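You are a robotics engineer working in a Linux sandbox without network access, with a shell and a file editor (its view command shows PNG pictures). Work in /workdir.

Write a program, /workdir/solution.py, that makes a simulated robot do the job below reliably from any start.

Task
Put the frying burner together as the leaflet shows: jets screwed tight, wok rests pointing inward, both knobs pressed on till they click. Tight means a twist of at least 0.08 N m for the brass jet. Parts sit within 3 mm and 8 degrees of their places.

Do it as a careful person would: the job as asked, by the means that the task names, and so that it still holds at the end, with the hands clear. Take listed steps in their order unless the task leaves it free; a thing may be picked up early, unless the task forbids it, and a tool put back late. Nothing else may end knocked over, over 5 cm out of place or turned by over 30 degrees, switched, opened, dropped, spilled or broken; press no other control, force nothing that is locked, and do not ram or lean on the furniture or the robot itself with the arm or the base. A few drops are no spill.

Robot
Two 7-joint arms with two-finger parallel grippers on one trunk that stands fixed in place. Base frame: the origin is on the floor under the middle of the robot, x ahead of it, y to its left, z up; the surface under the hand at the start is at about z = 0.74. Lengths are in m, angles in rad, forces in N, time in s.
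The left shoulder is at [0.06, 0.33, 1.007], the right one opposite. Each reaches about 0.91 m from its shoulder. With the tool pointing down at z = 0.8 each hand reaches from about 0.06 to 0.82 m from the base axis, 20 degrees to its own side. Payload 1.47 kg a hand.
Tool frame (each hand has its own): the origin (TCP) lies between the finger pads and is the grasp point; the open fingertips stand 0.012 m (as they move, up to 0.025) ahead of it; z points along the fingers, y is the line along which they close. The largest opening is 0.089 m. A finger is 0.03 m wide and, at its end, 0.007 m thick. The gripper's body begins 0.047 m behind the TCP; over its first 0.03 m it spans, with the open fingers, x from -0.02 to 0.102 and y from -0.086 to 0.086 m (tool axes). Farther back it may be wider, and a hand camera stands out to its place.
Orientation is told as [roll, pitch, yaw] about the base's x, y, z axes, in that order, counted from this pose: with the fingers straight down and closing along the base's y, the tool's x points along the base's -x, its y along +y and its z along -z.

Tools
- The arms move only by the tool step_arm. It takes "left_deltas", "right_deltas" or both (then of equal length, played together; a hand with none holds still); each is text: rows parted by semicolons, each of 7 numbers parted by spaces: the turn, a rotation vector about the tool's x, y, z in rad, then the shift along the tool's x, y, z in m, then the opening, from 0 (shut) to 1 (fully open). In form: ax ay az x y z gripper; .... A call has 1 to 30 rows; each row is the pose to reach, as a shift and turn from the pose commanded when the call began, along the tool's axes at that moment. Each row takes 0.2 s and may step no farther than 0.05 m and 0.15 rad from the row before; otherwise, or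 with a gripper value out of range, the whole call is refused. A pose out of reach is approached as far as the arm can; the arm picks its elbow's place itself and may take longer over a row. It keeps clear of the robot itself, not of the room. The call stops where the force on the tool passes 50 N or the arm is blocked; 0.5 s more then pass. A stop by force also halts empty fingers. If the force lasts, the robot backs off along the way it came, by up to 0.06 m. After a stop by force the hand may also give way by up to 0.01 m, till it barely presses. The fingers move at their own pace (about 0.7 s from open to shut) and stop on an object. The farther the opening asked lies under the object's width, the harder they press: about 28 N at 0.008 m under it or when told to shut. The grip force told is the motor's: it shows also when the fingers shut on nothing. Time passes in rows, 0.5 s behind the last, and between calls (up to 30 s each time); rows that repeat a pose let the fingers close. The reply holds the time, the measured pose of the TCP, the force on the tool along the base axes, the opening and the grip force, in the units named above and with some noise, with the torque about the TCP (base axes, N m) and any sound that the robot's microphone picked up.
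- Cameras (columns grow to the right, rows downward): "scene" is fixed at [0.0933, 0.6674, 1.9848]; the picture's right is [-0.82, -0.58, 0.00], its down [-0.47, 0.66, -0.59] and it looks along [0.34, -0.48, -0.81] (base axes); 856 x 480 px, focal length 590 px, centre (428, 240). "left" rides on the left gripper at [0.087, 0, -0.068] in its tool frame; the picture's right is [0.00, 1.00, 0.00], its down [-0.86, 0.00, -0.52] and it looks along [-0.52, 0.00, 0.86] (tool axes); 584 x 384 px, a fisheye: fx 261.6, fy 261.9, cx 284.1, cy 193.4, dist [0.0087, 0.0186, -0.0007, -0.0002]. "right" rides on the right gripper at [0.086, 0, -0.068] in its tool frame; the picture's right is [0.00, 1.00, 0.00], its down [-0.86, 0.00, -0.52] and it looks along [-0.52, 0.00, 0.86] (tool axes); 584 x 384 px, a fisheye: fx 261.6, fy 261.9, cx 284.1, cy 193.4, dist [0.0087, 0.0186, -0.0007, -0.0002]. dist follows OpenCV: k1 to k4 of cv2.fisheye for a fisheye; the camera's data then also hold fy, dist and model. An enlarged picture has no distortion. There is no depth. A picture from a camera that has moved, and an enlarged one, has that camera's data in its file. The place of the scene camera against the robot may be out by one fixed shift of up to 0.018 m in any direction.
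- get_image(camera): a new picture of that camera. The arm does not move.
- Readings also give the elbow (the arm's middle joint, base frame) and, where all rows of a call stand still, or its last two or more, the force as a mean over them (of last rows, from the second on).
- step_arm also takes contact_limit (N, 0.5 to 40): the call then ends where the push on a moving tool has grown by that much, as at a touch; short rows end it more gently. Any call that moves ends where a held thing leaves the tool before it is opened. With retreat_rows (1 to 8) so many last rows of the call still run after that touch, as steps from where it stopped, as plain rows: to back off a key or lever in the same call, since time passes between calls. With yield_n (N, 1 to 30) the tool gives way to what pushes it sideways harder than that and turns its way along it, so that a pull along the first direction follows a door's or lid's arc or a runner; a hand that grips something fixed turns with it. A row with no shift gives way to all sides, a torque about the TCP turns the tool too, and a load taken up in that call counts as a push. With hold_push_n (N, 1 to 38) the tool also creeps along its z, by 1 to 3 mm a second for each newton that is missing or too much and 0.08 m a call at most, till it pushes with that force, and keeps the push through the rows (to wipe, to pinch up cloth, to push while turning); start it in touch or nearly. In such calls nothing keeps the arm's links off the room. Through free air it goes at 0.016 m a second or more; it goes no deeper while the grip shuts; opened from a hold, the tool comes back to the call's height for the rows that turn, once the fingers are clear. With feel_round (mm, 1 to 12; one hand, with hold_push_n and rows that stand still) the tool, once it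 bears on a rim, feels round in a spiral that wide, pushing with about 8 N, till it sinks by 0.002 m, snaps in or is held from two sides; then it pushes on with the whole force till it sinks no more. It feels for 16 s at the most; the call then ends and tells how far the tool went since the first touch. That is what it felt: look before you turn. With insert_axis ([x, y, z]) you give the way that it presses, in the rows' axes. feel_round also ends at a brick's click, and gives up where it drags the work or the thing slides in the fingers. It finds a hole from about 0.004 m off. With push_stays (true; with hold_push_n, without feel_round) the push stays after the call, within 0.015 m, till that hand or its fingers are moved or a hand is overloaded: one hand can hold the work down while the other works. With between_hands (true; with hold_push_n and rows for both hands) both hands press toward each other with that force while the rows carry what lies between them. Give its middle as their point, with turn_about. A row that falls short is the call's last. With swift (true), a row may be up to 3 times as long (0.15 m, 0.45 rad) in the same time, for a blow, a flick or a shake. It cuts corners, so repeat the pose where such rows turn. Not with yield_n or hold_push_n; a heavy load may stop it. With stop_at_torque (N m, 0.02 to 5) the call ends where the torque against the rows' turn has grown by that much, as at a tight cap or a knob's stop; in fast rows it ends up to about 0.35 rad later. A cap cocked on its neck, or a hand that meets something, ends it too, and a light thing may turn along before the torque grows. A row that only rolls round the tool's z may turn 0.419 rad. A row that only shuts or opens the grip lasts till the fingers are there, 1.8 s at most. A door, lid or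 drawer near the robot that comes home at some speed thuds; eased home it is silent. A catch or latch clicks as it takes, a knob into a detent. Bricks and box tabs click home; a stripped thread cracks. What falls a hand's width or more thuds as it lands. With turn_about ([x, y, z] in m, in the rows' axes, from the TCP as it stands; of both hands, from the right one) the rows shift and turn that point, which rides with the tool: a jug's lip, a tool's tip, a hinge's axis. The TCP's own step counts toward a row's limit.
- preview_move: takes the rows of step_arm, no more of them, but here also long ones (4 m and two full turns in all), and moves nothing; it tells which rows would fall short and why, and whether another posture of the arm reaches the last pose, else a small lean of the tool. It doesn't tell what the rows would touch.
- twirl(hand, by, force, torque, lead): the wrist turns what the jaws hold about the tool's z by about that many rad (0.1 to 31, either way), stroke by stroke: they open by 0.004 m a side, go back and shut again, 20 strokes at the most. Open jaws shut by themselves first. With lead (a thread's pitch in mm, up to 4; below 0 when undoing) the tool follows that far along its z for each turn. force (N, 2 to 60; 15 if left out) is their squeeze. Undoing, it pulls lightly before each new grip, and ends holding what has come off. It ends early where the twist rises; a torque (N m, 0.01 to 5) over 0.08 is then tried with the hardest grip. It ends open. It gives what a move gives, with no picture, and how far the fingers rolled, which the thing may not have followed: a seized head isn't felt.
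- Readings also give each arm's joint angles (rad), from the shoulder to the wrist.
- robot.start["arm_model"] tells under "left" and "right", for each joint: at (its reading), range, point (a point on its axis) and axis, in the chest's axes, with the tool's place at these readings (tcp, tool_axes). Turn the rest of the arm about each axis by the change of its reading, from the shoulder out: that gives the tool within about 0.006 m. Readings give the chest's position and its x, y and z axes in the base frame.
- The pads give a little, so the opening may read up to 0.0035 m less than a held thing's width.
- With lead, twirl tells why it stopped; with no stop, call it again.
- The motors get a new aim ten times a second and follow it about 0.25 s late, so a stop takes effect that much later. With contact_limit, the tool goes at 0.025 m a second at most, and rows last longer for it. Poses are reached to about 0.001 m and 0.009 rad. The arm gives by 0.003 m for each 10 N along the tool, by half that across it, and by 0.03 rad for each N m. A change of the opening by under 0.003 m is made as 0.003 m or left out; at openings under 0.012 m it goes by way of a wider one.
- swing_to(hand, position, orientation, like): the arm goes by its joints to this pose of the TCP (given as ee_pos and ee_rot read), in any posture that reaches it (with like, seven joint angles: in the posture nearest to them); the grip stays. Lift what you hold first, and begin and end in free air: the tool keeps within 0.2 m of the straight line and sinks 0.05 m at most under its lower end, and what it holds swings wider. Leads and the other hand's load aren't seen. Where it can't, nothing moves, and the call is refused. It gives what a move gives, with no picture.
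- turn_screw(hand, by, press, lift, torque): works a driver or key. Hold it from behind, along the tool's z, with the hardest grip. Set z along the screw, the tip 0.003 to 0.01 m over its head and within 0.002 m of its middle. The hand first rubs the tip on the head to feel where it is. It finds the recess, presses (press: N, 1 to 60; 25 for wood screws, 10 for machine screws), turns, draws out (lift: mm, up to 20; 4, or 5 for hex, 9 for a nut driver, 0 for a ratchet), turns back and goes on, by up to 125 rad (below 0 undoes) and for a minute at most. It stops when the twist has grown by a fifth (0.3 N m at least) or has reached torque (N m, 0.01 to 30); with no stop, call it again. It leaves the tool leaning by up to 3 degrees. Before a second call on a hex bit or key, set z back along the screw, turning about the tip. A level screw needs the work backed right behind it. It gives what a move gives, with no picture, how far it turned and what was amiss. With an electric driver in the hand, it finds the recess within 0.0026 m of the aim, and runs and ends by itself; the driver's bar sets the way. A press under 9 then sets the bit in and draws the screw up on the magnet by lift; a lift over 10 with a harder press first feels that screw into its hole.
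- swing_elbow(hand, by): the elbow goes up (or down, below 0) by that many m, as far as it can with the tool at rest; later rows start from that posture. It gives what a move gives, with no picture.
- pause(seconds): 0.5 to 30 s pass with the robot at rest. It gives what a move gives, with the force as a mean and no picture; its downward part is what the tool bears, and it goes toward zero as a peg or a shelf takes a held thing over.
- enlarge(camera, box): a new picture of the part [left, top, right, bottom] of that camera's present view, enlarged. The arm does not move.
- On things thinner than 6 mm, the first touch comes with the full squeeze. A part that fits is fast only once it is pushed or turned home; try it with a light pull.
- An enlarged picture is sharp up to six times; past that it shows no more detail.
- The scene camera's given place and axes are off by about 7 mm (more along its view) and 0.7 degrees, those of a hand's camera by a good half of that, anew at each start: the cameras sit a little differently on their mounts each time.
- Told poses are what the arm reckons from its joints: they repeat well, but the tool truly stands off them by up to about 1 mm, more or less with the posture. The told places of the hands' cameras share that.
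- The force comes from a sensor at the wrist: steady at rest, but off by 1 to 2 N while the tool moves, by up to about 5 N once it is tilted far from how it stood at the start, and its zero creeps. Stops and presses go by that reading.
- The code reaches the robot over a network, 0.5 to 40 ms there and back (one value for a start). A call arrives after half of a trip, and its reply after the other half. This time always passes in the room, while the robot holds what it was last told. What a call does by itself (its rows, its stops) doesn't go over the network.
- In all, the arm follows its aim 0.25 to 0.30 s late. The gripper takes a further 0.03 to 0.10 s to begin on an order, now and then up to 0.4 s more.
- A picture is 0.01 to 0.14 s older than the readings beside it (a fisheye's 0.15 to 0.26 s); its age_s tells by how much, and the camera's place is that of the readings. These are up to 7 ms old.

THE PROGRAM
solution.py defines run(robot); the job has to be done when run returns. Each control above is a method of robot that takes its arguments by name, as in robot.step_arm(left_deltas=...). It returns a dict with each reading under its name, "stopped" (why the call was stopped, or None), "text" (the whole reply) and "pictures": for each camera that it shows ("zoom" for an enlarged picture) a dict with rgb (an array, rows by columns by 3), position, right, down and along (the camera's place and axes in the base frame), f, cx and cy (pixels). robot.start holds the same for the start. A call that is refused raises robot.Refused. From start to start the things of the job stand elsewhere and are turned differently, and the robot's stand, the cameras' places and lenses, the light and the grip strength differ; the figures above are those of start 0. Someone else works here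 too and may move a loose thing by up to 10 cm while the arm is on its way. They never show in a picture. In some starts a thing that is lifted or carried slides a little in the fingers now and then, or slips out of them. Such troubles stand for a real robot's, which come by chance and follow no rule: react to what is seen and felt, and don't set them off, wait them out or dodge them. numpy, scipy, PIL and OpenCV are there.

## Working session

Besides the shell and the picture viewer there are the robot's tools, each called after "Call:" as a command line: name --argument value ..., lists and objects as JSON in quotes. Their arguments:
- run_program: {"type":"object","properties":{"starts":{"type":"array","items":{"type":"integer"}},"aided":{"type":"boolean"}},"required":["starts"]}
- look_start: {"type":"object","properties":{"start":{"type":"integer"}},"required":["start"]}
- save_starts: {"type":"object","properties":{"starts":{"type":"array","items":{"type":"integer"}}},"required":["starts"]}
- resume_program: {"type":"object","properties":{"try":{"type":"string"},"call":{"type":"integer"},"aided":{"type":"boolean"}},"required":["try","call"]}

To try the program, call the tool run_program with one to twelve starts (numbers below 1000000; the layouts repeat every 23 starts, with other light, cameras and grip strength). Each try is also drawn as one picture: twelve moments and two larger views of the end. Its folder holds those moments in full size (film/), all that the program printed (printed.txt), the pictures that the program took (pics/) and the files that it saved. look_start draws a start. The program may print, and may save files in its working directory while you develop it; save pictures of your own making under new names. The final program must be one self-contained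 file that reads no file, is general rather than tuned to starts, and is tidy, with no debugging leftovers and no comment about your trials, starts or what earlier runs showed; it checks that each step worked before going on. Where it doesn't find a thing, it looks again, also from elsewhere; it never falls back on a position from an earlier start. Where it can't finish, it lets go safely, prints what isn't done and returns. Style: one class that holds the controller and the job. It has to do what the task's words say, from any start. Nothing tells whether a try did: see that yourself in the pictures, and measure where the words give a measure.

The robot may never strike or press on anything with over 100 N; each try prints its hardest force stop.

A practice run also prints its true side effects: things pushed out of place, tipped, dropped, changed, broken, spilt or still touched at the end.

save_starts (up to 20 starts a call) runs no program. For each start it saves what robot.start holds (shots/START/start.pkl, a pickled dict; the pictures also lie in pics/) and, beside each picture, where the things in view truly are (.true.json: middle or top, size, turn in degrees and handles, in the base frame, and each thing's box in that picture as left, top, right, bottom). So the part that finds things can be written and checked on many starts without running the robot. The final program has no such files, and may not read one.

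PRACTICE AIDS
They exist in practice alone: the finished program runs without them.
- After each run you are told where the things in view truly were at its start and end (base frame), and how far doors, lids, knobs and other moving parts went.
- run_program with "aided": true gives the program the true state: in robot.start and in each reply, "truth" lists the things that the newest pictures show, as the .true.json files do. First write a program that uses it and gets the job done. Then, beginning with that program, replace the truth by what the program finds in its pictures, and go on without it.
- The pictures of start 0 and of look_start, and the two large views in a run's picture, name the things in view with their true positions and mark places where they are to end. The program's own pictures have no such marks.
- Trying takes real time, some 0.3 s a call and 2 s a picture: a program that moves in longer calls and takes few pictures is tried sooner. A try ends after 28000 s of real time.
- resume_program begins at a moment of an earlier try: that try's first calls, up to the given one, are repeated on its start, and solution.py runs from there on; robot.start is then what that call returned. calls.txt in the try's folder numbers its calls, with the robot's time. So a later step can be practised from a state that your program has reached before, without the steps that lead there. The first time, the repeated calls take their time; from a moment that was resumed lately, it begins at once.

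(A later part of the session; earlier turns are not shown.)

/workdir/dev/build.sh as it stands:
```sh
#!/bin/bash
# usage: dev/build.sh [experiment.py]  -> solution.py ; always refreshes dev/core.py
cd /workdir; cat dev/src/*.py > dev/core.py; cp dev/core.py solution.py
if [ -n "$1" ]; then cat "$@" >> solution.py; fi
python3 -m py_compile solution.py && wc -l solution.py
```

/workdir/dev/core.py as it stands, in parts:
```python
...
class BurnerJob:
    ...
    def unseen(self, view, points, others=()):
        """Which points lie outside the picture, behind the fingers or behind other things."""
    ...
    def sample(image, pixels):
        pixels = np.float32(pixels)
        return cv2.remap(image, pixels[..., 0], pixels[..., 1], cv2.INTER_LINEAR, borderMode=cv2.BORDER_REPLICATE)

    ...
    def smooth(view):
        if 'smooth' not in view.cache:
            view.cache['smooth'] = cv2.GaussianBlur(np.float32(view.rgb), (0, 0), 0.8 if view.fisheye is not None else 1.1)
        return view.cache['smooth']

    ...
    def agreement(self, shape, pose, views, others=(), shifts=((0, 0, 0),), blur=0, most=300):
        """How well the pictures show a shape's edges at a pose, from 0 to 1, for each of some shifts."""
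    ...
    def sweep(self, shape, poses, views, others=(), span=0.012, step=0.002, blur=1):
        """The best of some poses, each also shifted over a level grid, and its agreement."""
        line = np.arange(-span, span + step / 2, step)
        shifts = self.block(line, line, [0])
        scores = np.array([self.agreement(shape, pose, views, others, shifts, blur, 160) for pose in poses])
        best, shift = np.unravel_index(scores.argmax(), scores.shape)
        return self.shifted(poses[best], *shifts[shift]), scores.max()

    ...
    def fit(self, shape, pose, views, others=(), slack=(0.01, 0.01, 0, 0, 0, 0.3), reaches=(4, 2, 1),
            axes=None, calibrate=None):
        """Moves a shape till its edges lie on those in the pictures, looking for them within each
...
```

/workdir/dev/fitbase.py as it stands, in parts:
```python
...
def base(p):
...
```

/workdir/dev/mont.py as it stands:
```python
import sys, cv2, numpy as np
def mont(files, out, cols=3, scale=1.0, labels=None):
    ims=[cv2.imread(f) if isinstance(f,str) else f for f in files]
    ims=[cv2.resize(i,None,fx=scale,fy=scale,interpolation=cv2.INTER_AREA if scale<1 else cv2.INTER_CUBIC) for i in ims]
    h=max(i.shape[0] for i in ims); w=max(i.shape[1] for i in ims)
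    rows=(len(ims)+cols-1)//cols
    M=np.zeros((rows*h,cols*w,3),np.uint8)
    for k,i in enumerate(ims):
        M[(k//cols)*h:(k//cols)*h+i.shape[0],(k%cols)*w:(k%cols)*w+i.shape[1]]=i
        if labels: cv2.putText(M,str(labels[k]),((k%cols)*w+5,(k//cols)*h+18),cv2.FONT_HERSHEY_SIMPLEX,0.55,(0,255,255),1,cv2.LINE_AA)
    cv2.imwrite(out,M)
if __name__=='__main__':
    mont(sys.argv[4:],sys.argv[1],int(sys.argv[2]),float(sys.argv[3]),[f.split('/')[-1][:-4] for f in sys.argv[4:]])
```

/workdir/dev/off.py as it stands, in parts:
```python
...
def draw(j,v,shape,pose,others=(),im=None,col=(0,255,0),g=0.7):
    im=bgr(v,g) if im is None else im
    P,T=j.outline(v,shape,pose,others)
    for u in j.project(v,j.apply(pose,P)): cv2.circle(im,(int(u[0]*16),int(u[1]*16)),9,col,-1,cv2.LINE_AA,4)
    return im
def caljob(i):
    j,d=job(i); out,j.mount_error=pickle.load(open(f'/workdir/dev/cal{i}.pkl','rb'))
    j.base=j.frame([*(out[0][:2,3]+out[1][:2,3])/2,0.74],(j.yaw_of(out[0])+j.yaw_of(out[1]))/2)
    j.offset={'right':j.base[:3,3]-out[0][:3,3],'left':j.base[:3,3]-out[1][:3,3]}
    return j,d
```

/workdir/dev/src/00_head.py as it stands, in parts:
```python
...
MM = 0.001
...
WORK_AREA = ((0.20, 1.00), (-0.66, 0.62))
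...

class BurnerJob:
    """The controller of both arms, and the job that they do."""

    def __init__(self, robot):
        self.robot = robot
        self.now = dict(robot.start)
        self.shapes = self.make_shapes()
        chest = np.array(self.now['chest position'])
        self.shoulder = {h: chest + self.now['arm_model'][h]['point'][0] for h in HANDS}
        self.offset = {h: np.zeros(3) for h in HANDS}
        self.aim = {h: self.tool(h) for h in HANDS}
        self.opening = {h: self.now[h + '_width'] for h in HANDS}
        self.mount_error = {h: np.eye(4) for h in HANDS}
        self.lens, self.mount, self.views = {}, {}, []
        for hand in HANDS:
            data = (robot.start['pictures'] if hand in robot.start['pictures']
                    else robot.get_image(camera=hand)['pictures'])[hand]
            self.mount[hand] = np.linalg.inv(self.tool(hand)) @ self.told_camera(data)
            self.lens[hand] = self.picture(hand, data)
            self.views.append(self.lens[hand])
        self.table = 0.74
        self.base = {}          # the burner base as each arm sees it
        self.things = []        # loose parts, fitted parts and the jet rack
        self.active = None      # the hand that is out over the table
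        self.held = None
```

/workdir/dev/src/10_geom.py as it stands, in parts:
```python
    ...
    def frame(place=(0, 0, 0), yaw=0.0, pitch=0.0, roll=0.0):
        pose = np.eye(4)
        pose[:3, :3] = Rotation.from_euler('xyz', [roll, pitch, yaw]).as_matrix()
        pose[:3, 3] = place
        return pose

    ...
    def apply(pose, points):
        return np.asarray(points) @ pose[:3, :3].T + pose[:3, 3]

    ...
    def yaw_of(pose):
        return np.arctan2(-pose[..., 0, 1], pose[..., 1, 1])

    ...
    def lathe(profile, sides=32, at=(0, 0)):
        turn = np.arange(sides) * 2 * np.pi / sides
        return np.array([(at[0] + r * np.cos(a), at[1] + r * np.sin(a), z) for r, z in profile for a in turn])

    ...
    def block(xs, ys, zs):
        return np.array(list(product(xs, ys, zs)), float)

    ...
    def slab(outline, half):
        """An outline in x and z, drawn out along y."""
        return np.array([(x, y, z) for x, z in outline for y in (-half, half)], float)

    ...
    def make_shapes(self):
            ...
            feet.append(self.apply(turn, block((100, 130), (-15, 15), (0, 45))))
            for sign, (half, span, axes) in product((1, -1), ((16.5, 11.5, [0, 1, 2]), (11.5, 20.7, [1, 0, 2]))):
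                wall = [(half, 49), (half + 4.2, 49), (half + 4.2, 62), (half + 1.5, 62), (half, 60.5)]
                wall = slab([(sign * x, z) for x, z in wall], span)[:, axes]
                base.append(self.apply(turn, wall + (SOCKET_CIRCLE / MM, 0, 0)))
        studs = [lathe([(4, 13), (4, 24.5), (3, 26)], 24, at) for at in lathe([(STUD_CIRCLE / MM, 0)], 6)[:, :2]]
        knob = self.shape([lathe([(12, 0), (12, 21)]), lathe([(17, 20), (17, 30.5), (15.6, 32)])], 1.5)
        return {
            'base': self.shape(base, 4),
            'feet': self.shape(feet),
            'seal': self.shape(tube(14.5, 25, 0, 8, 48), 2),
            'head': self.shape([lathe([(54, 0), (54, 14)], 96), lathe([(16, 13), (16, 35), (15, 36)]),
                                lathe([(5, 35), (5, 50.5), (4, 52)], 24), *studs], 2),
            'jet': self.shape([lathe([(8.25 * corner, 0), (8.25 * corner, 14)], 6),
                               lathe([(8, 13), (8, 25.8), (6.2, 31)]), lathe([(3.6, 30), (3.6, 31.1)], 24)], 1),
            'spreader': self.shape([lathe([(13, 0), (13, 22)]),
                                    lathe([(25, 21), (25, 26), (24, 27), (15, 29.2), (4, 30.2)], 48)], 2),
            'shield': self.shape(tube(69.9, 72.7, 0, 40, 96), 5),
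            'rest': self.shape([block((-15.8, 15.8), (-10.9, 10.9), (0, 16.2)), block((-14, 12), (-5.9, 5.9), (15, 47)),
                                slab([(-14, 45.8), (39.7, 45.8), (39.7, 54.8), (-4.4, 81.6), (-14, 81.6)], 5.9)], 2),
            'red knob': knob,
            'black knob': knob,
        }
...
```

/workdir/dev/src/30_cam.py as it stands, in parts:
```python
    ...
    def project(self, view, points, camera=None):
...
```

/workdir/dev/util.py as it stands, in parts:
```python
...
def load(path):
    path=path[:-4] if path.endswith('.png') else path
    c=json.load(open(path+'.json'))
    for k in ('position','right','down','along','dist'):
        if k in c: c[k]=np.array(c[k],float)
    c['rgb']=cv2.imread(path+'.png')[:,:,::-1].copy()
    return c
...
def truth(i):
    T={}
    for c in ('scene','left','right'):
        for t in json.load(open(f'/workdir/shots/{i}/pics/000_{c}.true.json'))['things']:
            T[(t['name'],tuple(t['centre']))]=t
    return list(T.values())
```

View /workdir/pics/a.png

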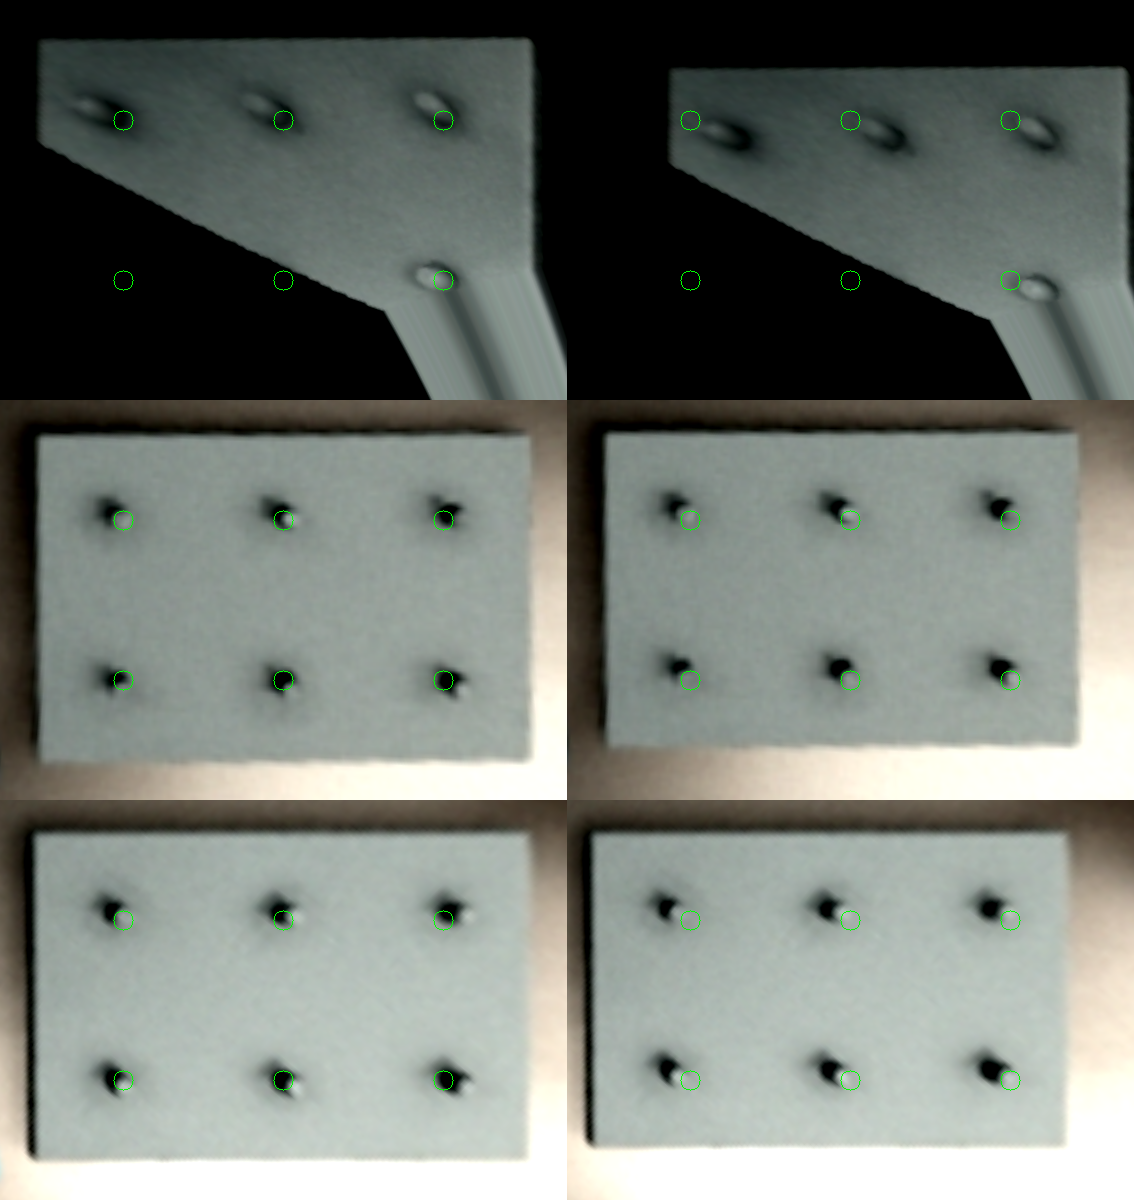

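```bash
cd /workdir && python3 - <<'EOF'
p='/workdir/dev/src/10_geom.py'; s=open(p).read()
s=s.replace("""            'base': self.shape(base, 4),
""","""            'base': self.shape(base, 4),
            'plain base': self.shape([base[0], *base[49:53]], 4),
            'leaflet': self.shape([slab([(0, 0), (137, 259), (139, 258), (2, 0)], 211),
                                   block((2, 205), (-210, 210), (0, 1))], 10),
            'rack': self.shape([block((-74, 74), (-49, 49), (0, 8)),
                                *(lathe([(3, 7), (3, 17)], 4, at) for at in product((-50, 0, 50), (-25, 25)))], 3),
""")
open(p,'w').write(s)
p='/workdir/dev/src/00_head.py'; s=open(p).read()
s=s.replace("""

class BurnerJob""","""
# How many there are of each thing, its order of symmetry, the cue that gives it away from above,
# and the radii (mm) between which that cue shows.
THINGS = {
    'rack': (1, 2, 'cream', 0, 50),
    'head': (1, 6, 'brass', 34, 46),
    'shield': (1, 24, 'any', 64, 78),
    'seal': (1, 24, 'red', 14, 25),
    'red knob': (1, 24, 'red', 0, 14),
    'rest': (4, 1, 'dark', 0, 12),
    'black knob': (1, 24, 'dark', 0, 14),
    'jet': (6, 24, 'brass', 0, 7),
    'spreader': (1, 24, 'any', 0, 20),
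}


class BurnerJob""")
open(p,'w').write(s)
EOF
cat > dev/src/50_find.py <<'EOF'

    # ------------------------------------------------------------------ finding things

    def thing(self, kind, pose):
        return Record(kind=kind, shape=self.shapes[kind], pose=pose, fitted=False)

    def middle(self, thing):
        return self.apply(thing.pose, thing.shape.centre)

    def around(self, thing):
        """All else that may hide a thing or be in the way."""
        return [other for other in self.fixtures + self.things if other is not thing]

    def resting_poses(self, kind):
        """The ways in which a thing can lie on a level surface, upright first, its middle over the origin."""
        shape = self.shapes[kind]
        planes = ConvexHull(shape.corners).equations
        heights = -(planes[:, :3] @ shape.centre + planes[:, 3])
        feet = shape.centre + heights[:, None] * planes[:, :3]
        poses = {}
        for plane, height, foot in sorted(zip(planes, heights, feet), key=lambda face: (face[0][2], face[1])):
            key = tuple(plane[:3].round(1)) if THINGS[kind][1] == 1 else round(plane[2], 1)
            if key not in poses and (planes[:, :3] @ foot + planes[:, 3]).max() < 1e-6:
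                roll, pitch = np.arctan2(-plane[1], -plane[2]), np.arcsin(plane[0])
                poses[key] = self.frame((0, 0, height), 0, pitch, roll) @ self.frame(-shape.centre)
        return list(poses.values())[:1 if kind in ('rack', 'head', 'shield', 'seal') else None]

    def cues(self, views, level, others):
        """Maps of the work area: how much it looks like brass, red and so on just above a level."""
        x, y = np.meshgrid(*(np.arange(*limits, 2 * MM) for limits in WORK_AREA), indexing='ij')
        points = np.dstack([x, y, np.full_like(x, level + 0.015)])
        sums, total = 0, 1e-6
        for view in views:
            coarse = cv2.resize(points, None, fx=0.25, fy=0.25, interpolation=cv2.INTER_AREA)
            seen = ~self.unseen(view, coarse.reshape(-1, 3), others).reshape(coarse.shape[:2])
            seen = np.float32(cv2.resize(np.float32(seen), x.shape[::-1]) > 0.9)
            if not seen.any():
                continue
            picture = self.sample(self.smooth(view), self.project(view, points))
            fill = cv2.blur(picture * seen[..., None], (81, 81)) / (cv2.blur(seen, (81, 81))[..., None] + 1e-4)
            ground = cv2.medianBlur(np.uint8(np.where(seen[..., None] > 0, picture, fill)), 51)
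            picture = np.log(picture + 10)
            contrast = picture - np.log(np.float32(ground) + 10)
            tint = picture - np.median(picture[seen > 0] - picture[seen > 0].mean(1, keepdims=True), axis=0)
            warm, red = tint[..., 0] - tint[..., 2], tint[..., 0] - tint[..., 1]
            cues = {'brass': np.minimum(warm / 0.7, 4 - 6 * red / np.maximum(warm, 0.1)),
                    'red': (red - 0.3) / 0.2,
                    'dark': np.minimum(-contrast.mean(2) / 0.35, 2 - np.abs(warm) / 0.2),
                    'cream': np.minimum(warm / 0.1, 3 - warm / 0.15),
                    'any': np.abs(contrast).max(2) / 0.2}
            weight = seen / np.linalg.norm(points - view.told[:3, 3], axis=2) ** 3
            sums = sums + weight * np.clip(list(cues.values()), 0, 1) ** 2
            total = total + weight
        return Record(points=points, level=level, maps=dict(zip(cues, sums / (total + 3))))

    def candidates(self, kind, cues, count):
        """The likeliest places of a kind of thing, apart from those of the things already known."""
        _, _, cue, inner, outer = THINGS[kind]
        free = np.ones(cues.points.shape[:2], np.float32)
        for other in self.fixtures + self.things:
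            for solid in other.shape.solids if other.kind != 'rack' else ():
                corners = self.apply(other.pose, solid)
                if corners[:, 2].min() < cues.level + 0.03 and corners[:, 2].max() > cues.level + 0.01:
                    cells = np.int32((corners[:, 1::-1] - cues.points[0, 0, 1::-1]) / (2 * MM) + 0.5)
                    cv2.fillConvexPoly(free, cv2.convexHull(cells), 0)
        radius = np.hypot(*np.mgrid[-50:51, -50:51]) * 2
        inside, outside = (radius >= inner) & (radius <= outer), (radius > outer + 4) & (radius < outer + 20)
        kernel = inside / inside.sum() - 0.5 * outside / outside.sum()
        merit = cv2.filter2D(cues.maps[cue] * cv2.erode(free, np.ones((5, 5))), -1, kernel)
        places = []
        while len(places) < count and merit.max() > 0.03:
            row, column = np.unravel_index(merit.argmax(), merit.shape)
            places.append(cues.points[row, column] - (0, 0, 0.015))
            cv2.circle(merit, (int(column), int(row)), max(8, outer // 3), 0, -1)
        return places

    def best_views(self, views, place, others, count=6):
        """The nearest views that show a place."""
        probes = place + self.block((-0.01, 0.01), (-0.01, 0.01), (0.01, 0.03))
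        merits = [np.mean(~self.unseen(view, probes, others)) / np.linalg.norm(view.told[:3, 3] - place) ** 2
                  for view in views]
        return [views[k] for k in np.argsort(merits)[::-1][:count] if merits[k] > 0]

    def support(self, place):
        """A place on the table, raised if it is on the rack."""
        for rack in (thing for thing in self.things if thing.kind == 'rack'):
            if (np.abs(self.apply(np.linalg.inv(rack.pose), place)) < (0.072, 0.047, 0.005)).all():
                return place + (0, 0, 0.008)
        return place

    def recognise(self, kind, place, views):
        """The pose of a kind of thing near a place that suits the views best, and its agreement."""
        shape, symmetry, others = self.shapes[kind], THINGS[kind][1], self.around(None)
        views, best = self.best_views(views, place, others), (None, 0.0)
        for k, resting in enumerate(self.resting_poses(kind)):
            upright = abs(resting[2, 2]) > 0.99
            yaws = np.arange(0, 2 * np.pi / (symmetry if upright else 1) - 0.01, np.pi / 12)
            poses = [self.frame(self.support(place), yaw) @ resting for yaw in yaws]
            pose = self.sweep(shape, poses, views[:4], others, span=0.026 if kind in ('rack', 'rest') else 0.014)[0]
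            pose = self.fit(shape, pose, views, others, reaches=(3, 2, 1.5))
            merit = self.agreement(shape, pose, views, others)[0] - 0.03 * (k > 0)
            best = max(best, (pose, merit), key=lambda entry: entry[1])
            if best[1] > SURE:
                break
        return best

    def find_things(self, views, level):
        """Looks in the views for the things that are not known yet."""
        cues = self.cues(views, level, self.fixtures)
        for kind in THINGS:
            lacking = THINGS[kind][0] - sum(thing.kind == kind for thing in self.things)
            guesses = []
            for place in self.candidates(kind, cues, lacking + 4) if lacking else ():
                guesses.append(self.recognise(kind, place, views))
                print('   ', kind, (place[:2] * 1000).round(), round(guesses[-1][1], 2), guesses[-1][0] is not None and guesses[-1][0][2, 2].round(2)) if VERBOSE else 0
                if sum(merit > SURE for _, merit in guesses) >= lacking + (lacking > 1):
                    break
            for pose, merit in sorted(guesses, key=lambda guess: -guess[1]):
                if lacking and merit > LIKELY:
                    found = self.thing(kind, pose)
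                    if all(np.linalg.norm(self.middle(found) - self.middle(other)) > 0.014 for other in self.things):
                        found.merit = merit
                        self.things.append(found)
                        lacking -= 1

    def find_leaflet(self, views):
        """The leaflet stands behind the base; it is not to be touched."""
        shape = self.shapes['leaflet']
        poses = [self.base @ self.frame((0.15, 0, 0), yaw) for yaw in np.arange(-0.3, 0.31, 0.05)]
        pose, merit = self.sweep(shape, poses, views, self.fixtures, span=0.16, step=0.008, blur=3)
        pose = self.fit(shape, pose, views, self.fixtures, reaches=(10, 6, 3))
        self.fixtures.append(self.thing('leaflet', pose))
EOF
python3 - <<'EOF'
p='/workdir/dev/src/00_head.py'; s=open(p).read()
s=s.replace("\n# How many there","SURE, LIKELY = 0.5, 0.25      # agreement between a shape's edges and the pictures\nVERBOSE = False\n\n# How many there")
s=s.replace("self.base = {}          # the burner base as each arm sees it","self.base = None\n        self.fixtures = []      # the burner base and the leaflet")
open(p,'w').write(s)
EOF
dev/build.sh; cat > dev/t_find.py <<'EOF'
from off import *
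import time
np.set_printoptions(linewidth=200,suppress=True)
NAMES={'brass jet':'jet','wok rest':'rest','fibre seal':'seal','burner head':'head','flame spreader':'spreader','wind shield':'shield','red valve knob':'red knob','black valve knob':'black knob'}
core.VERBOSE='-v' in sys.argv
for i in [int(a) for a in sys.argv[1:] if a!='-v']:
    j,d=caljob(i); t0=time.time()
    j.fixtures=[j.thing('base',j.base),j.thing('feet',j.base)]
    j.find_leaflet(j.views); L=j.fixtures[-1]; t1=time.time()
    j.find_things(j.views,0.74)
    T=truth(i); out=[]
    for t in j.things:
        c=j.apply(t.pose,(t.shape.corners.min(0)+t.shape.corners.max(0))/2)
        m=[x for x in T if NAMES[x['name']]==t.kind]
        if not m: out.append(f'{t.kind}:{t.merit:.2f}'); continue
        x=min(m,key=lambda x:np.linalg.norm(c-x['centre'])); e=np.linalg.norm(c-x['centre'])*1000
        out.append(f"{t.kind[:3]}:{t.merit:.2f}/{e:.0f}"+('!!' if e>4 else '')+('L' if t.pose[2,2]<.9 else ''))
    print(i,len(j.things),'leaf',((L.pose[:2,3]-j.base[:2,3])*1000).round(),j.yaw_of(L.pose).round(2),j.agreement(L.shape,L.pose,j.views,j.fixtures[:1]).round(2),f'{t1-t0:.0f}+{time.time()-t1:.0f}s',' '.join(out))
    pickle.dump([(t.kind,t.pose) for t in j.fixtures+j.things],open(f'/workdir/dev/things{i}.pkl','wb'))
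EOF
cd dev; export OMP_NUM_THREADS=1; (python3 t_find.py 0 1 2 3 4 5 > /tmp/a.txt 2>&1 & python3 t_find.py 6 7 8 9 10 11 > /tmp/b.txt 2>&1; wait); cat /tmp/a.txt /tmp/b.txt
```

```text
664 solution.py
0 17 leaf [147.   4.] -0.07 [0.74] 2+23s rack:0.50 hea:0.60/1 shi:0.71/1 sea:0.87/1 red:0.79/1 res:0.64/1 res:0.63/1 res:0.59/1 res:0.58/1 bla:0.77/1 jet:0.62/1 jet:0.59/1 jet:0.56/1 jet:0.56/2 jet:0.54/1L jet:0.53/1 spr:0.32/261!!
1 16 leaf [149. -51.] 0.09 [0.69] 2+24s rack:0.51 hea:0.57/1 shi:0.63/2 sea:0.82/1 red:0.77/1 res:0.67/1 res:0.65/2 res:0.65/1 res:0.60/1 bla:0.77/0 jet:0.63/1 jet:0.58/1 jet:0.57/1 jet:0.56/1 jet:0.54/1 jet:0.37/2L
2 16 leaf [138.  77.] -0.14 [0.65] 2+28s rack:0.38 hea:0.37/1 shi:0.77/1 sea:0.88/0 red:0.79/0 res:0.67/1 res:0.63/1 res:0.61/0 bla:0.79/1 jet:0.62/1 jet:0.59/1 jet:0.58/1 jet:0.57/0L jet:0.53/1 jet:0.53/1 spr:0.28/278!!
3 16 leaf [135.  37.] 0.04 [0.7] 2+37s rack:0.59 hea:0.53/1 shi:0.63/1 sea:0.87/2 red:0.78/1 res:0.65/1 res:0.64/1 res:0.63/1 res:0.59/1 bla:0.76/1 jet:0.62/2 jet:0.62/1 jet:0.57/1 jet:0.57/1 jet:0.56/2 jet:0.50/2
4 17 leaf [145. -87.] -0.01 [0.76] 2+30s rack:0.59 hea:0.57/2 shi:0.76/1 sea:0.89/2 red:0.77/2 res:0.67/0 res:0.66/2 res:0.63/2 res:0.59/2 bla:0.79/2 jet:0.69/2 jet:0.67/1 jet:0.61/2 jet:0.51/1 jet:0.50/1 jet:0.50/2 spr:0.39/214!!
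5 16 leaf [146. -10.] 0.0 [0.73] 2+27s rack:0.65 hea:0.60/1 shi:0.75/1 sea:0.85/1 red:0.75/1 res:0.69/1 res:0.66/0 res:0.65/2 res:0.57/1 bla:0.77/1 jet:0.62/1 jet:0.57/1 jet:0.55/1 jet:0.55/1 jet:0.51/1 jet:0.49/1L
6 15 leaf [158. -16.] -0.05 [0.74] 2+18s rack:0.58 hea:0.64/0 shi:0.79/1 sea:0.90/1 red:0.80/0 res:0.65/1 res:0.61/1 res:0.57/1 bla:0.78/1 jet:0.68/1 jet:0.65/1 jet:0.65/1 jet:0.61/1 jet:0.59/1 jet:0.57/1
7 15 leaf [156. -30.] -0.05 [0.73] 2+26s rack:0.59 hea:0.37/1 shi:0.70/1 sea:0.86/1 red:0.81/1 res:0.68/1 res:0.62/1 res:0.58/1 bla:0.73/1 jet:0.64/1 jet:0.64/1 jet:0.59/1 jet:0.58/1 jet:0.54/1 jet:0.51/2
8 15 leaf [134.  83.] -0.07 [0.73] 2+24s rack:0.47 hea:0.62/1 shi:0.72/1 sea:0.86/1 red:0.82/1 res:0.68/1 res:0.66/2 res:0.60/1 bla:0.78/1 jet:0.63/1 jet:0.60/1 jet:0.59/1 jet:0.57/2 jet:0.51/2 jet:0.50/2
9 15 leaf [127. 126.] 0.08 [0.67] 2+40s rack:0.29 hea:0.43/1 shi:0.69/1 sea:0.87/1 red:0.79/1 res:0.64/0 res:0.63/1 res:0.54/0 bla:0.74/1 jet:0.60/1 jet:0.59/2 jet:0.56/1 jet:0.56/2 jet:0.54/1 jet:0.54/1
10 16 leaf [136.  -8.] 0.05 [0.7] 2+22s rack:0.60 hea:0.59/1 shi:0.77/1 sea:0.90/1 red:0.78/1 res:0.66/1 res:0.64/1 res:0.63/1 res:0.60/1 bla:0.78/1 jet:0.64/1 jet:0.63/1 jet:0.63/1 jet:0.60/1 jet:0.58/1 jet:0.51/1
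11 16 leaf [157. -13.] 0.05 [0.73] 2+25s rack:0.61 hea:0.39/1 shi:0.69/1 sea:0.87/1 red:0.80/1 res:0.70/2 res:0.66/1 res:0.65/0 res:0.57/1 bla:0.79/1 jet:0.64/1 jet:0.64/1 jet:0.62/1 jet:0.60/1 jet:0.59/1 jet:0.55/1
```

```bash
cd /workdir/dev && cat > t_cue.py <<'EOF'
from off import *
ims=[]
for i in (6,9,2):
    j,d=caljob(i)
    T=[j.thing(k,p) for k,p in pickle.load(open(f'things{i}.pkl','rb'))]; j.fixtures=T[:3]
    c=j.cues(j.views,0.74,j.fixtures)
    m=c.maps
    ims+=[np.uint8(255*np.dstack([m['dark'],m['brass'],m['red']]))[::-1,::-1],np.uint8(255*np.dstack([m['any'],m['any'],m['cream']]))[::-1,::-1]]
mont(ims,'/workdir/pics/a.png',2,1.1)
j,d=caljob(0)
print([(p[2,:].round(3)) for k in core.THINGS for p in j.resting_poses(k)])
EOF
python3 t_cue.py; python3 t_find.py -v 6 | cut -c1-200
```

```text
[array([0., 0., 1., 0.]), array([0., 0., 1., 0.]), array([0., 0., 1., 0.]), array([0., 0., 1., 0.]), array([0., 0., 1., 0.]), array([ 0.095, -0.966,  0.241,  0.012]), array([ 0.   ,  0.   , -1.   ,  0.032]), array([0., 0., 1., 0.]), array([-0.887,  0.   ,  0.463,  0.014]), array([ 1.   ,  0.   , -0.028,  0.016]), array([ 0.   , -0.997, -0.076,  0.012]), array([ 0.   ,  0.997, -0.076,  0.012]), array([-0.519, -0.   , -0.855,  0.067]), array([0., 0., 1., 0.]), array([ 0.095, -0.966,  0.241,  0.012]), array([ 0.   ,  0.   , -1.   ,  0.032]), array([0., 0., 1., 0.]), array([ 0.   ,  1.   , -0.021,  0.009]), array([ 0.   ,  0.   , -1.   ,  0.031]), array([0., 0., 1., 0.]), array([-0.765, -0.409,  0.498,  0.011]), array([ 0.  , -0.  , -1.  ,  0.03])]
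    rack [ 540. -302.] 0.58 1.0
    head [638. 140.] 0.64 1.0
    shield [574. 420.] 0.79 1.0
    seal [492. 230.] 0.9 1.0
    red knob [436.  26.] 0.8 1.0
    rest [594. 290.] 0.15 -0.08
    rest [ 694. -308.] 0.65 1.0
    rest [ 610. -480.] 0.57 1.0
    rest [ 690. -292.] 0.65 1.0
    rest [ 656. -398.] 0.61 1.0
    rest [ 644. -386.] 0.61 1.0
    black knob [596. 292.] 0.78 1.0
    jet [ 452. -114.] 0.65 1.0
    jet [492.  66.] 0.68 1.0
    jet [ 432. -184.] 0.61 1.0
    jet [ 554. -284.] 0.57 1.0
    jet [ 516. -408.] 0.59 1.0
    jet [350.  -2.] 0.65 1.0
    jet [334.   0.] 0.64 1.0
    spreader [492. 232.] 0.64 -1.0
6 15 leaf [158. -16.] -0.05 [0.74] 2+22s rack:0.58 hea:0.64/0 shi:0.79/1 sea:0.90/1 red:0.80/0 res:0.65/1 res:0.61/1 res:0.57/1 bla:0.78/1 jet:0.68/1 jet:0.65/1 jet:0.65/1 jet:0.61/1 jet:0.59/1 jet:0.
```

View /workdir/pics/a.png

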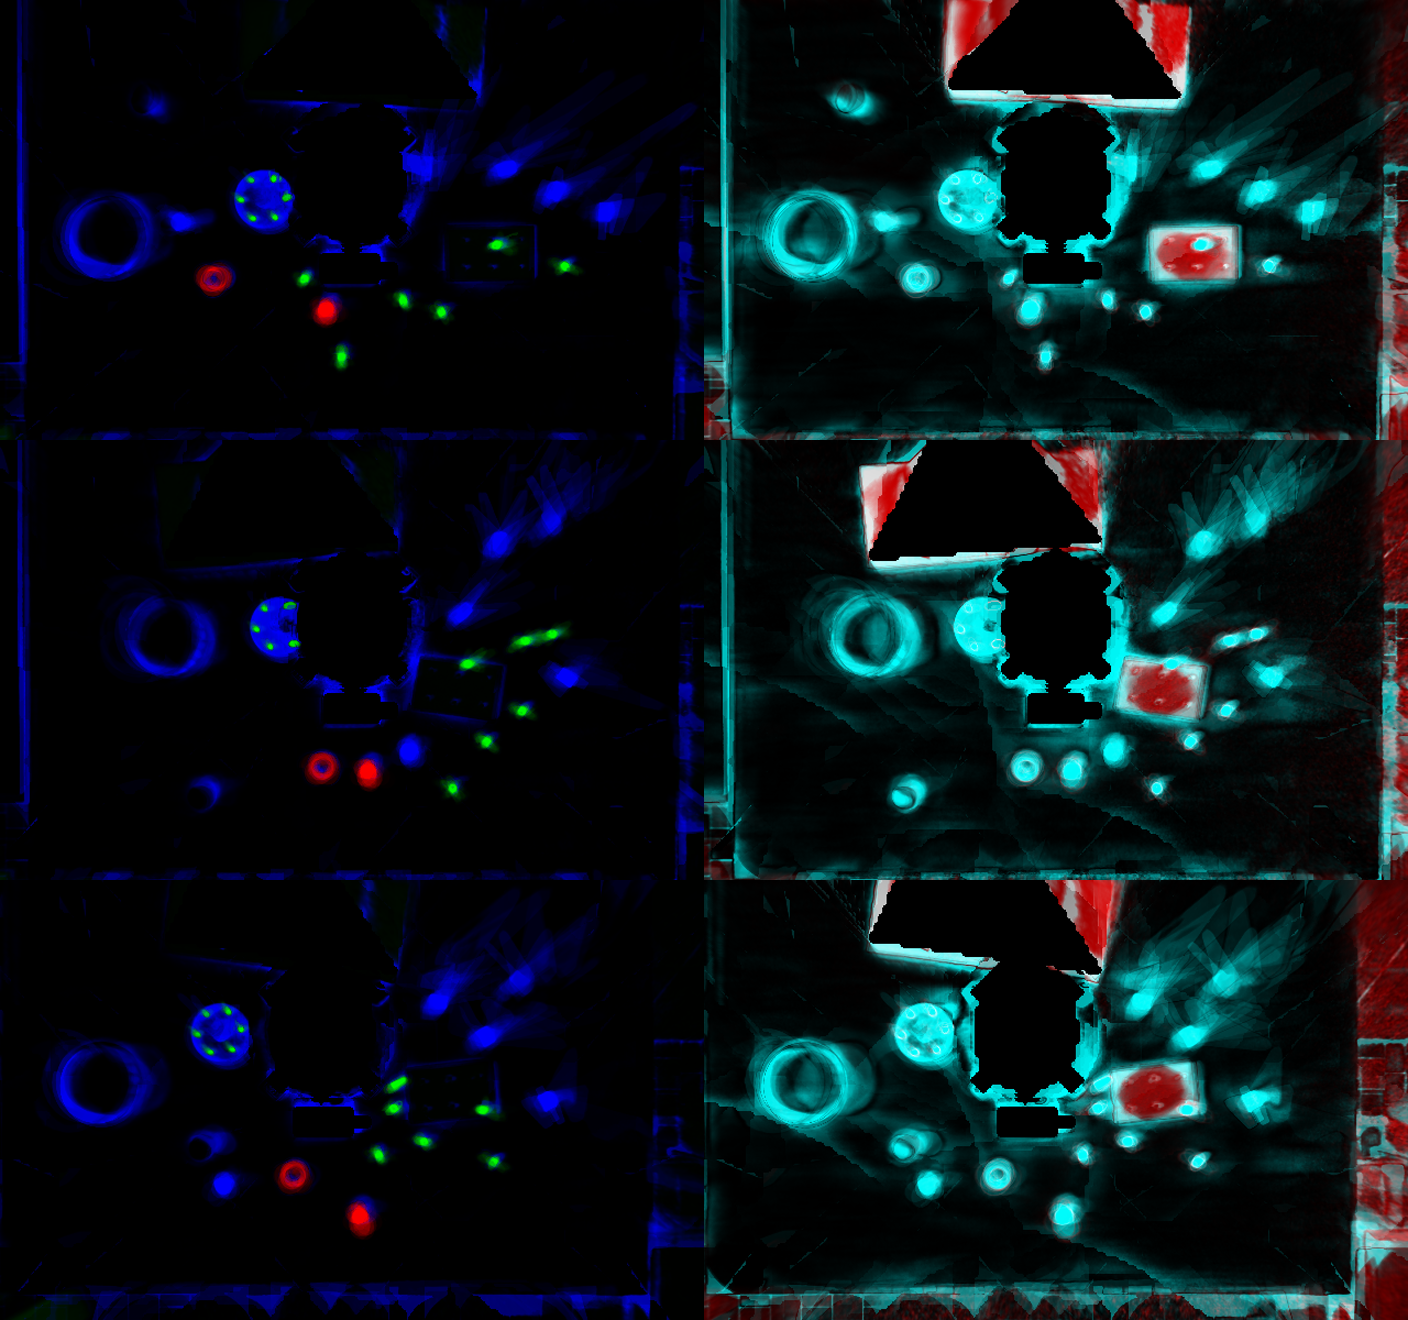

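```bash
cd /workdir && python3 - <<'EOF'
p='/workdir/dev/src/50_find.py'; s=open(p).read()
a=s.index("    def candidates("); b=s.index("    def best_views(")
s=s[:a]+'''    def vacant(self, cues):
        """A map of where no known thing stands on the level of these cues."""
        free = np.ones(cues.points.shape[:2], np.uint8)
        for other in self.fixtures + self.things:
            for solid in other.shape.solids if other.kind != 'rack' else ():
                corners = self.apply(other.pose, solid)
                if corners[:, 2].min() < cues.level + 0.03 and corners[:, 2].max() > cues.level + 0.007:
                    cells = np.int32((corners[:, 1::-1] - cues.points[0, 0, 1::-1]) / (2 * MM) + 0.5)
                    cv2.fillConvexPoly(free, cv2.convexHull(cells), 0)
        return cv2.erode(free, np.ones((7, 7)))

    def candidates(self, kind, cues):
        """Yields the likeliest places of a kind of thing, apart from those of the things known by then."""
        _, _, cue, inner, outer = THINGS[kind]
        radius = np.hypot(*np.mgrid[-50:51, -50:51]) * 2
        inside, outside = (radius >= inner) & (radius <= outer), (radius > outer + 4) & (radius < outer + 20)
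        kernel = inside / inside.sum() - 0.7 * outside / outside.sum()
        untried = np.ones(cues.points.shape[:2], np.uint8)
        for _ in range(THINGS[kind][0] + 7):
            free = self.vacant(cues)
            merit = cv2.filter2D(cues.maps[cue] * free, -1, kernel) * untried * free
            if merit.max() < 0.03:
                return
            row, column = np.unravel_index(merit.argmax(), merit.shape)
            cv2.circle(untried, (int(column), int(row)), max(8, outer // 3), 0, -1)
            yield cues.points[row, column] - (0, 0, 0.015)

'''+s[b:]
a=s.index("    def find_things("); b=s.index("    def find_leaflet(")
s=s[:a]+'''    def lacking(self, kind):
        return THINGS[kind][0] - sum(thing.kind == kind for thing in self.things)

    def find_things(self, views, level):
        """Looks in the views for the things that are not known yet; doubtful finds come last."""
        cues, doubtful = self.cues(views, level, self.fixtures), []

        def accept(found):
            apart = [np.linalg.norm(self.middle(found) - self.middle(other)) for other in self.things
                     if other.kind != 'rack']
            if self.lacking(found.kind) and min(apart, default=1) > 0.015:
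                self.things.append(found)

        for kind in filter(self.lacking, THINGS):
            for place in self.candidates(kind, cues):
                found = self.recognise(kind, place, views)
                print('   ', kind, (place[:2] * 1000).round(), round(found.merit, 2), found.pose[2, 2].round(2)) if VERBOSE else 0
                if found.merit > SURE:
                    accept(found)
                elif found.merit > LIKELY:
                    doubtful.append(found)
                if not self.lacking(kind):
                    break
            if kind in ('rack', 'head') and doubtful:
                accept(max(doubtful, key=lambda found: found.merit))
                doubtful.clear()
        for found in sorted(doubtful, key=lambda found: -found.merit):
            accept(found)

'''+s[b:]
s=s.replace('''"""The pose of a kind of thing near a place that suits the views best, and its agreement."""''','''"""A thing of this kind near a place, in the pose that suits the views best."""''')
s=s.replace("views, best = self.best_views(views, place, others), (None, 0.0)","views, best = self.best_views(views, place, others), self.thing(kind, self.frame(place))")
s=s.replace('''            best = max(best, (pose, merit), key=lambda entry: entry[1])
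            if best[1] > SURE:''','''            if merit > best.merit:
                best.pose, best.merit = pose, merit
            if merit > SURE:''')
s=s.replace("pose=pose, fitted=False)","pose=pose, fitted=False, merit=0.0)")
open(p,'w').write(s)
EOF
dev/build.sh; cd dev; export OMP_NUM_THREADS=1; (python3 t_find.py 0 1 2 3 4 5 > /tmp/a.txt 2>&1 & python3 t_find.py 6 7 8 9 10 11 > /tmp/b.txt 2>&1; wait); cat /tmp/a.txt /tmp/b.txt | sed -e 's/ [a-z]*:0\.[5-9][0-9]\/[012] / /g' -e 's/ [a-z]*:0\.[5-9][0-9]\/[012] / /g'
```

```text
681 solution.py
0 17 leaf [147.   4.] -0.07 [0.74] 2+38s rack:0.50 red:0.79/1 res:0.58/1 jet:0.62/1 jet:0.53/1L spr:0.64/1
1 17 leaf [149. -51.] 0.09 [0.69] 2+31s rack:0.52 red:0.77/1 res:0.60/1 jet:0.56/1 jet:0.37/2L
2 17 leaf [138.  77.] -0.14 [0.65] 2+38s rack:0.35 hea:0.37/1 res:0.63/1 bla:0.79/1 jet:0.57/0L jet:0.58/1 spr:0.28/278!!
3 17 leaf [135.  37.] 0.04 [0.7] 2+28s rack:0.60 red:0.78/1 res:0.63/1 jet:0.56/2 spr:0.56/1
4 17 leaf [145. -87.] -0.01 [0.76] 2+32s rack:0.59 red:0.77/2 res:0.59/2 jet:0.60/2 spr:0.37/215!!L
5 17 leaf [146. -10.] 0.0 [0.73] 2+36s rack:0.65 red:0.75/1 res:0.67/1 jet:0.55/1 jet:0.49/1L
6 17 leaf [158. -16.] -0.05 [0.74] 2+31s rack:0.58 red:0.80/0 res:0.56/2 jet:0.61/1 spr:0.32/493!!L
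7 17 leaf [156. -30.] -0.05 [0.73] 2+31s rack:0.59 hea:0.37/1 res:0.68/1 bla:0.73/1 jet:0.64/1 spr:0.65/1
8 17 leaf [134.  83.] -0.07 [0.73] 2+60s rack:0.47 red:0.82/1 bla:0.78/1 jet:0.57/2 res:0.47/1 spr:0.42/249!!
9 17 leaf [127. 126.] 0.08 [0.67] 2+43s rack:0.29 hea:0.43/1 res:0.63/1 bla:0.74/1 jet:0.56/2 spr:0.31/362!!L
10 17 leaf [136.  -8.] 0.05 [0.7] 1+23s rack:0.60 red:0.78/1 res:0.66/1 jet:0.60/1 spr:0.59/1
11 17 leaf [157. -13.] 0.05 [0.73] 2+22s rack:0.61 hea:0.39/1 res:0.70/2 bla:0.79/1 jet:0.55/1 spr:0.59/1
```

```bash
cd /workdir/dev && export OMP_NUM_THREADS=1; (python3 t_find.py -v 2 4 > /tmp/a.txt 2>&1 & python3 t_find.py -v 8 9 > /tmp/b.txt 2>&1; wait); cat /tmp/a.txt /tmp/b.txt | grep -E "spreader|rack|head" | cut -c1-60; cat > t_ov.py <<'EOF'
from off import *
ims=[]
for i,kind in ((2,'head'),(9,'rack'),(7,'head'),(2,'rack')):
    j,d=caljob(i)
    T=[j.thing(k,p) for k,p in pickle.load(open(f'things{i}.pkl','rb'))]; j.fixtures=T[:3]; j.things=T[3:]
    t=[t for t in T if t.kind==kind][0]
    for v in j.best_views(j.views,t.pose[:3,3],j.around(t),4):
        u=j.project(v,j.middle(t)); im=draw(j,v,t.shape,t.pose,j.around(t))
        ims.append(cv2.getRectSubPix(im,(190,150),(float(u[0]),float(u[1]))))
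mont(ims,'/workdir/pics/a.png',4,2)
EOF
python3 t_ov.py
```

```text
    rack [998. -96.] 0.22 1.0
    rack [ 616. -230.] 0.35 1.0
    rack [ 612. -168.] 0.22 1.0
    rack [ 604. -200.] 0.35 1.0
    rack [996. -64.] 0.21 1.0
    rack [ 982. -124.] 0.12 1.0
    rack [ 362. -610.] 0.14 1.0
    rack [ 608. -136.] 0.21 1.0
    head [724. 222.] 0.37 1.0
    head [ 600. -132.] 0.07 1.0
    head [ 556. -126.] 0.03 1.0
    head [ 508. -110.] 0.05 1.0
    head [666. -92.] 0.1 1.0
    head [ 618. -270.] 0.03 1.0
    head [542. -82.] 0.04 1.0
    head [474. -40.] 0.02 1.0
    spreader [608. -14.] 0.28 1.0
    spreader [670. -76.] 0.16 1.0
    spreader [608.  76.] 0.19 1.0
    spreader [686. -78.] 0.17 -1.0
    spreader [ 578. -132.] 0.13 1.0
    spreader [ 650. -254.] 0.11 0.5
    spreader [722. 140.] 0.27 1.0
    spreader [ 648. -148.] 0.1 -1.0
2 17 leaf [138.  77.] -0.14 [0.65] 2+35s rack:0.35 hea:0.37/
    rack [ 998. -356.] 0.12 1.0
    rack [ 532. -350.] 0.59 1.0
    head [704. 114.] 0.57 1.0
    spreader [560. -24.] 0.17 0.5
    spreader [ 554. -120.] 0.37 0.5
    spreader [ 618. -180.] 0.29 0.5
    spreader [ 646. -186.] 0.13 -1.0
    spreader [ 716. -182.] 0.19 0.5
    spreader [ 682. -186.] 0.16 0.5
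    spreader [ 662. -188.] 0.24 0.5
    spreader [ 700. -186.] 0.18 0.5
4 17 leaf [145. -87.] -0.01 [0.76] 1+30s rack:0.59 hea:0.57/
    rack [ 522. -294.] 0.47 1.0
    rack [288. 520.] 0.14 1.0
    rack [ 530. -238.] 0.35 1.0
    rack [998. 222.] 0.24 1.0
    rack [500. 518.] 0.1 1.0
    rack [290. 488.] 0.09 1.0
    rack [320. 518.] 0.11 1.0
    rack [ 956. -114.] 0.29 1.0
    head [380.  68.] 0.62 1.0
    spreader [ 622. -132.] 0.18 -1.0
    spreader [556.  26.] 0.22 1.0
    spreader [622.  86.] 0.29 1.0
    spreader [554. -68.] 0.42 1.0
    spreader [ 638. -136.] 0.19 -1.0
    spreader [654.  88.] 0.13 -1.0
    spreader [ 562. -204.] 0.15 0.5
    spreader [710.  86.] 0.21 1.0
8 17 leaf [134.  83.] -0.07 [0.73] 2+53s rack:0.47 hea:0.62/
    rack [ 552. -184.] 0.22 1.0
    rack [ 544. -242.] 0.29 1.0
    rack [998. -70.] 0.12 1.0
    rack [998. -36.] 0.13 1.0
    rack [ 438. -660.] 0.09 1.0
    rack [ 354. -660.] 0.15 1.0
    rack [ 470. -658.] 0.08 1.0
    rack [946. 286.] 0.27 1.0
    head [662. 112.] 0.43 1.0
    head [ 670. -352.] 0.04 1.0
    head [ 610. -366.] 0.05 1.0
    head [ 478. -296.] 0.01 1.0
    head [ 630. -228.] 0.02 1.0
    head [ 558. -248.] 0.05 1.0
    head [ 596. -338.] 0.03 1.0
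    head [ 668. -322.] 0.02 1.0
    spreader [ 616. -132.] 0.11 0.5
    spreader [552. -70.] 0.31 0.5
    spreader [554.  26.] 0.14 0.5
    spreader [938. 314.] 0.21 0.5
    spreader [ 582. -266.] 0.09 0.5
    spreader [ 632. -134.] 0.09 -1.0
    spreader [ 604. -144.] 0.05 0.5
    spreader [ 688. -138.] 0.09 0.5
9 17 leaf [127. 126.] 0.08 [0.67] 1+38s rack:0.29 hea:0.43/1
```

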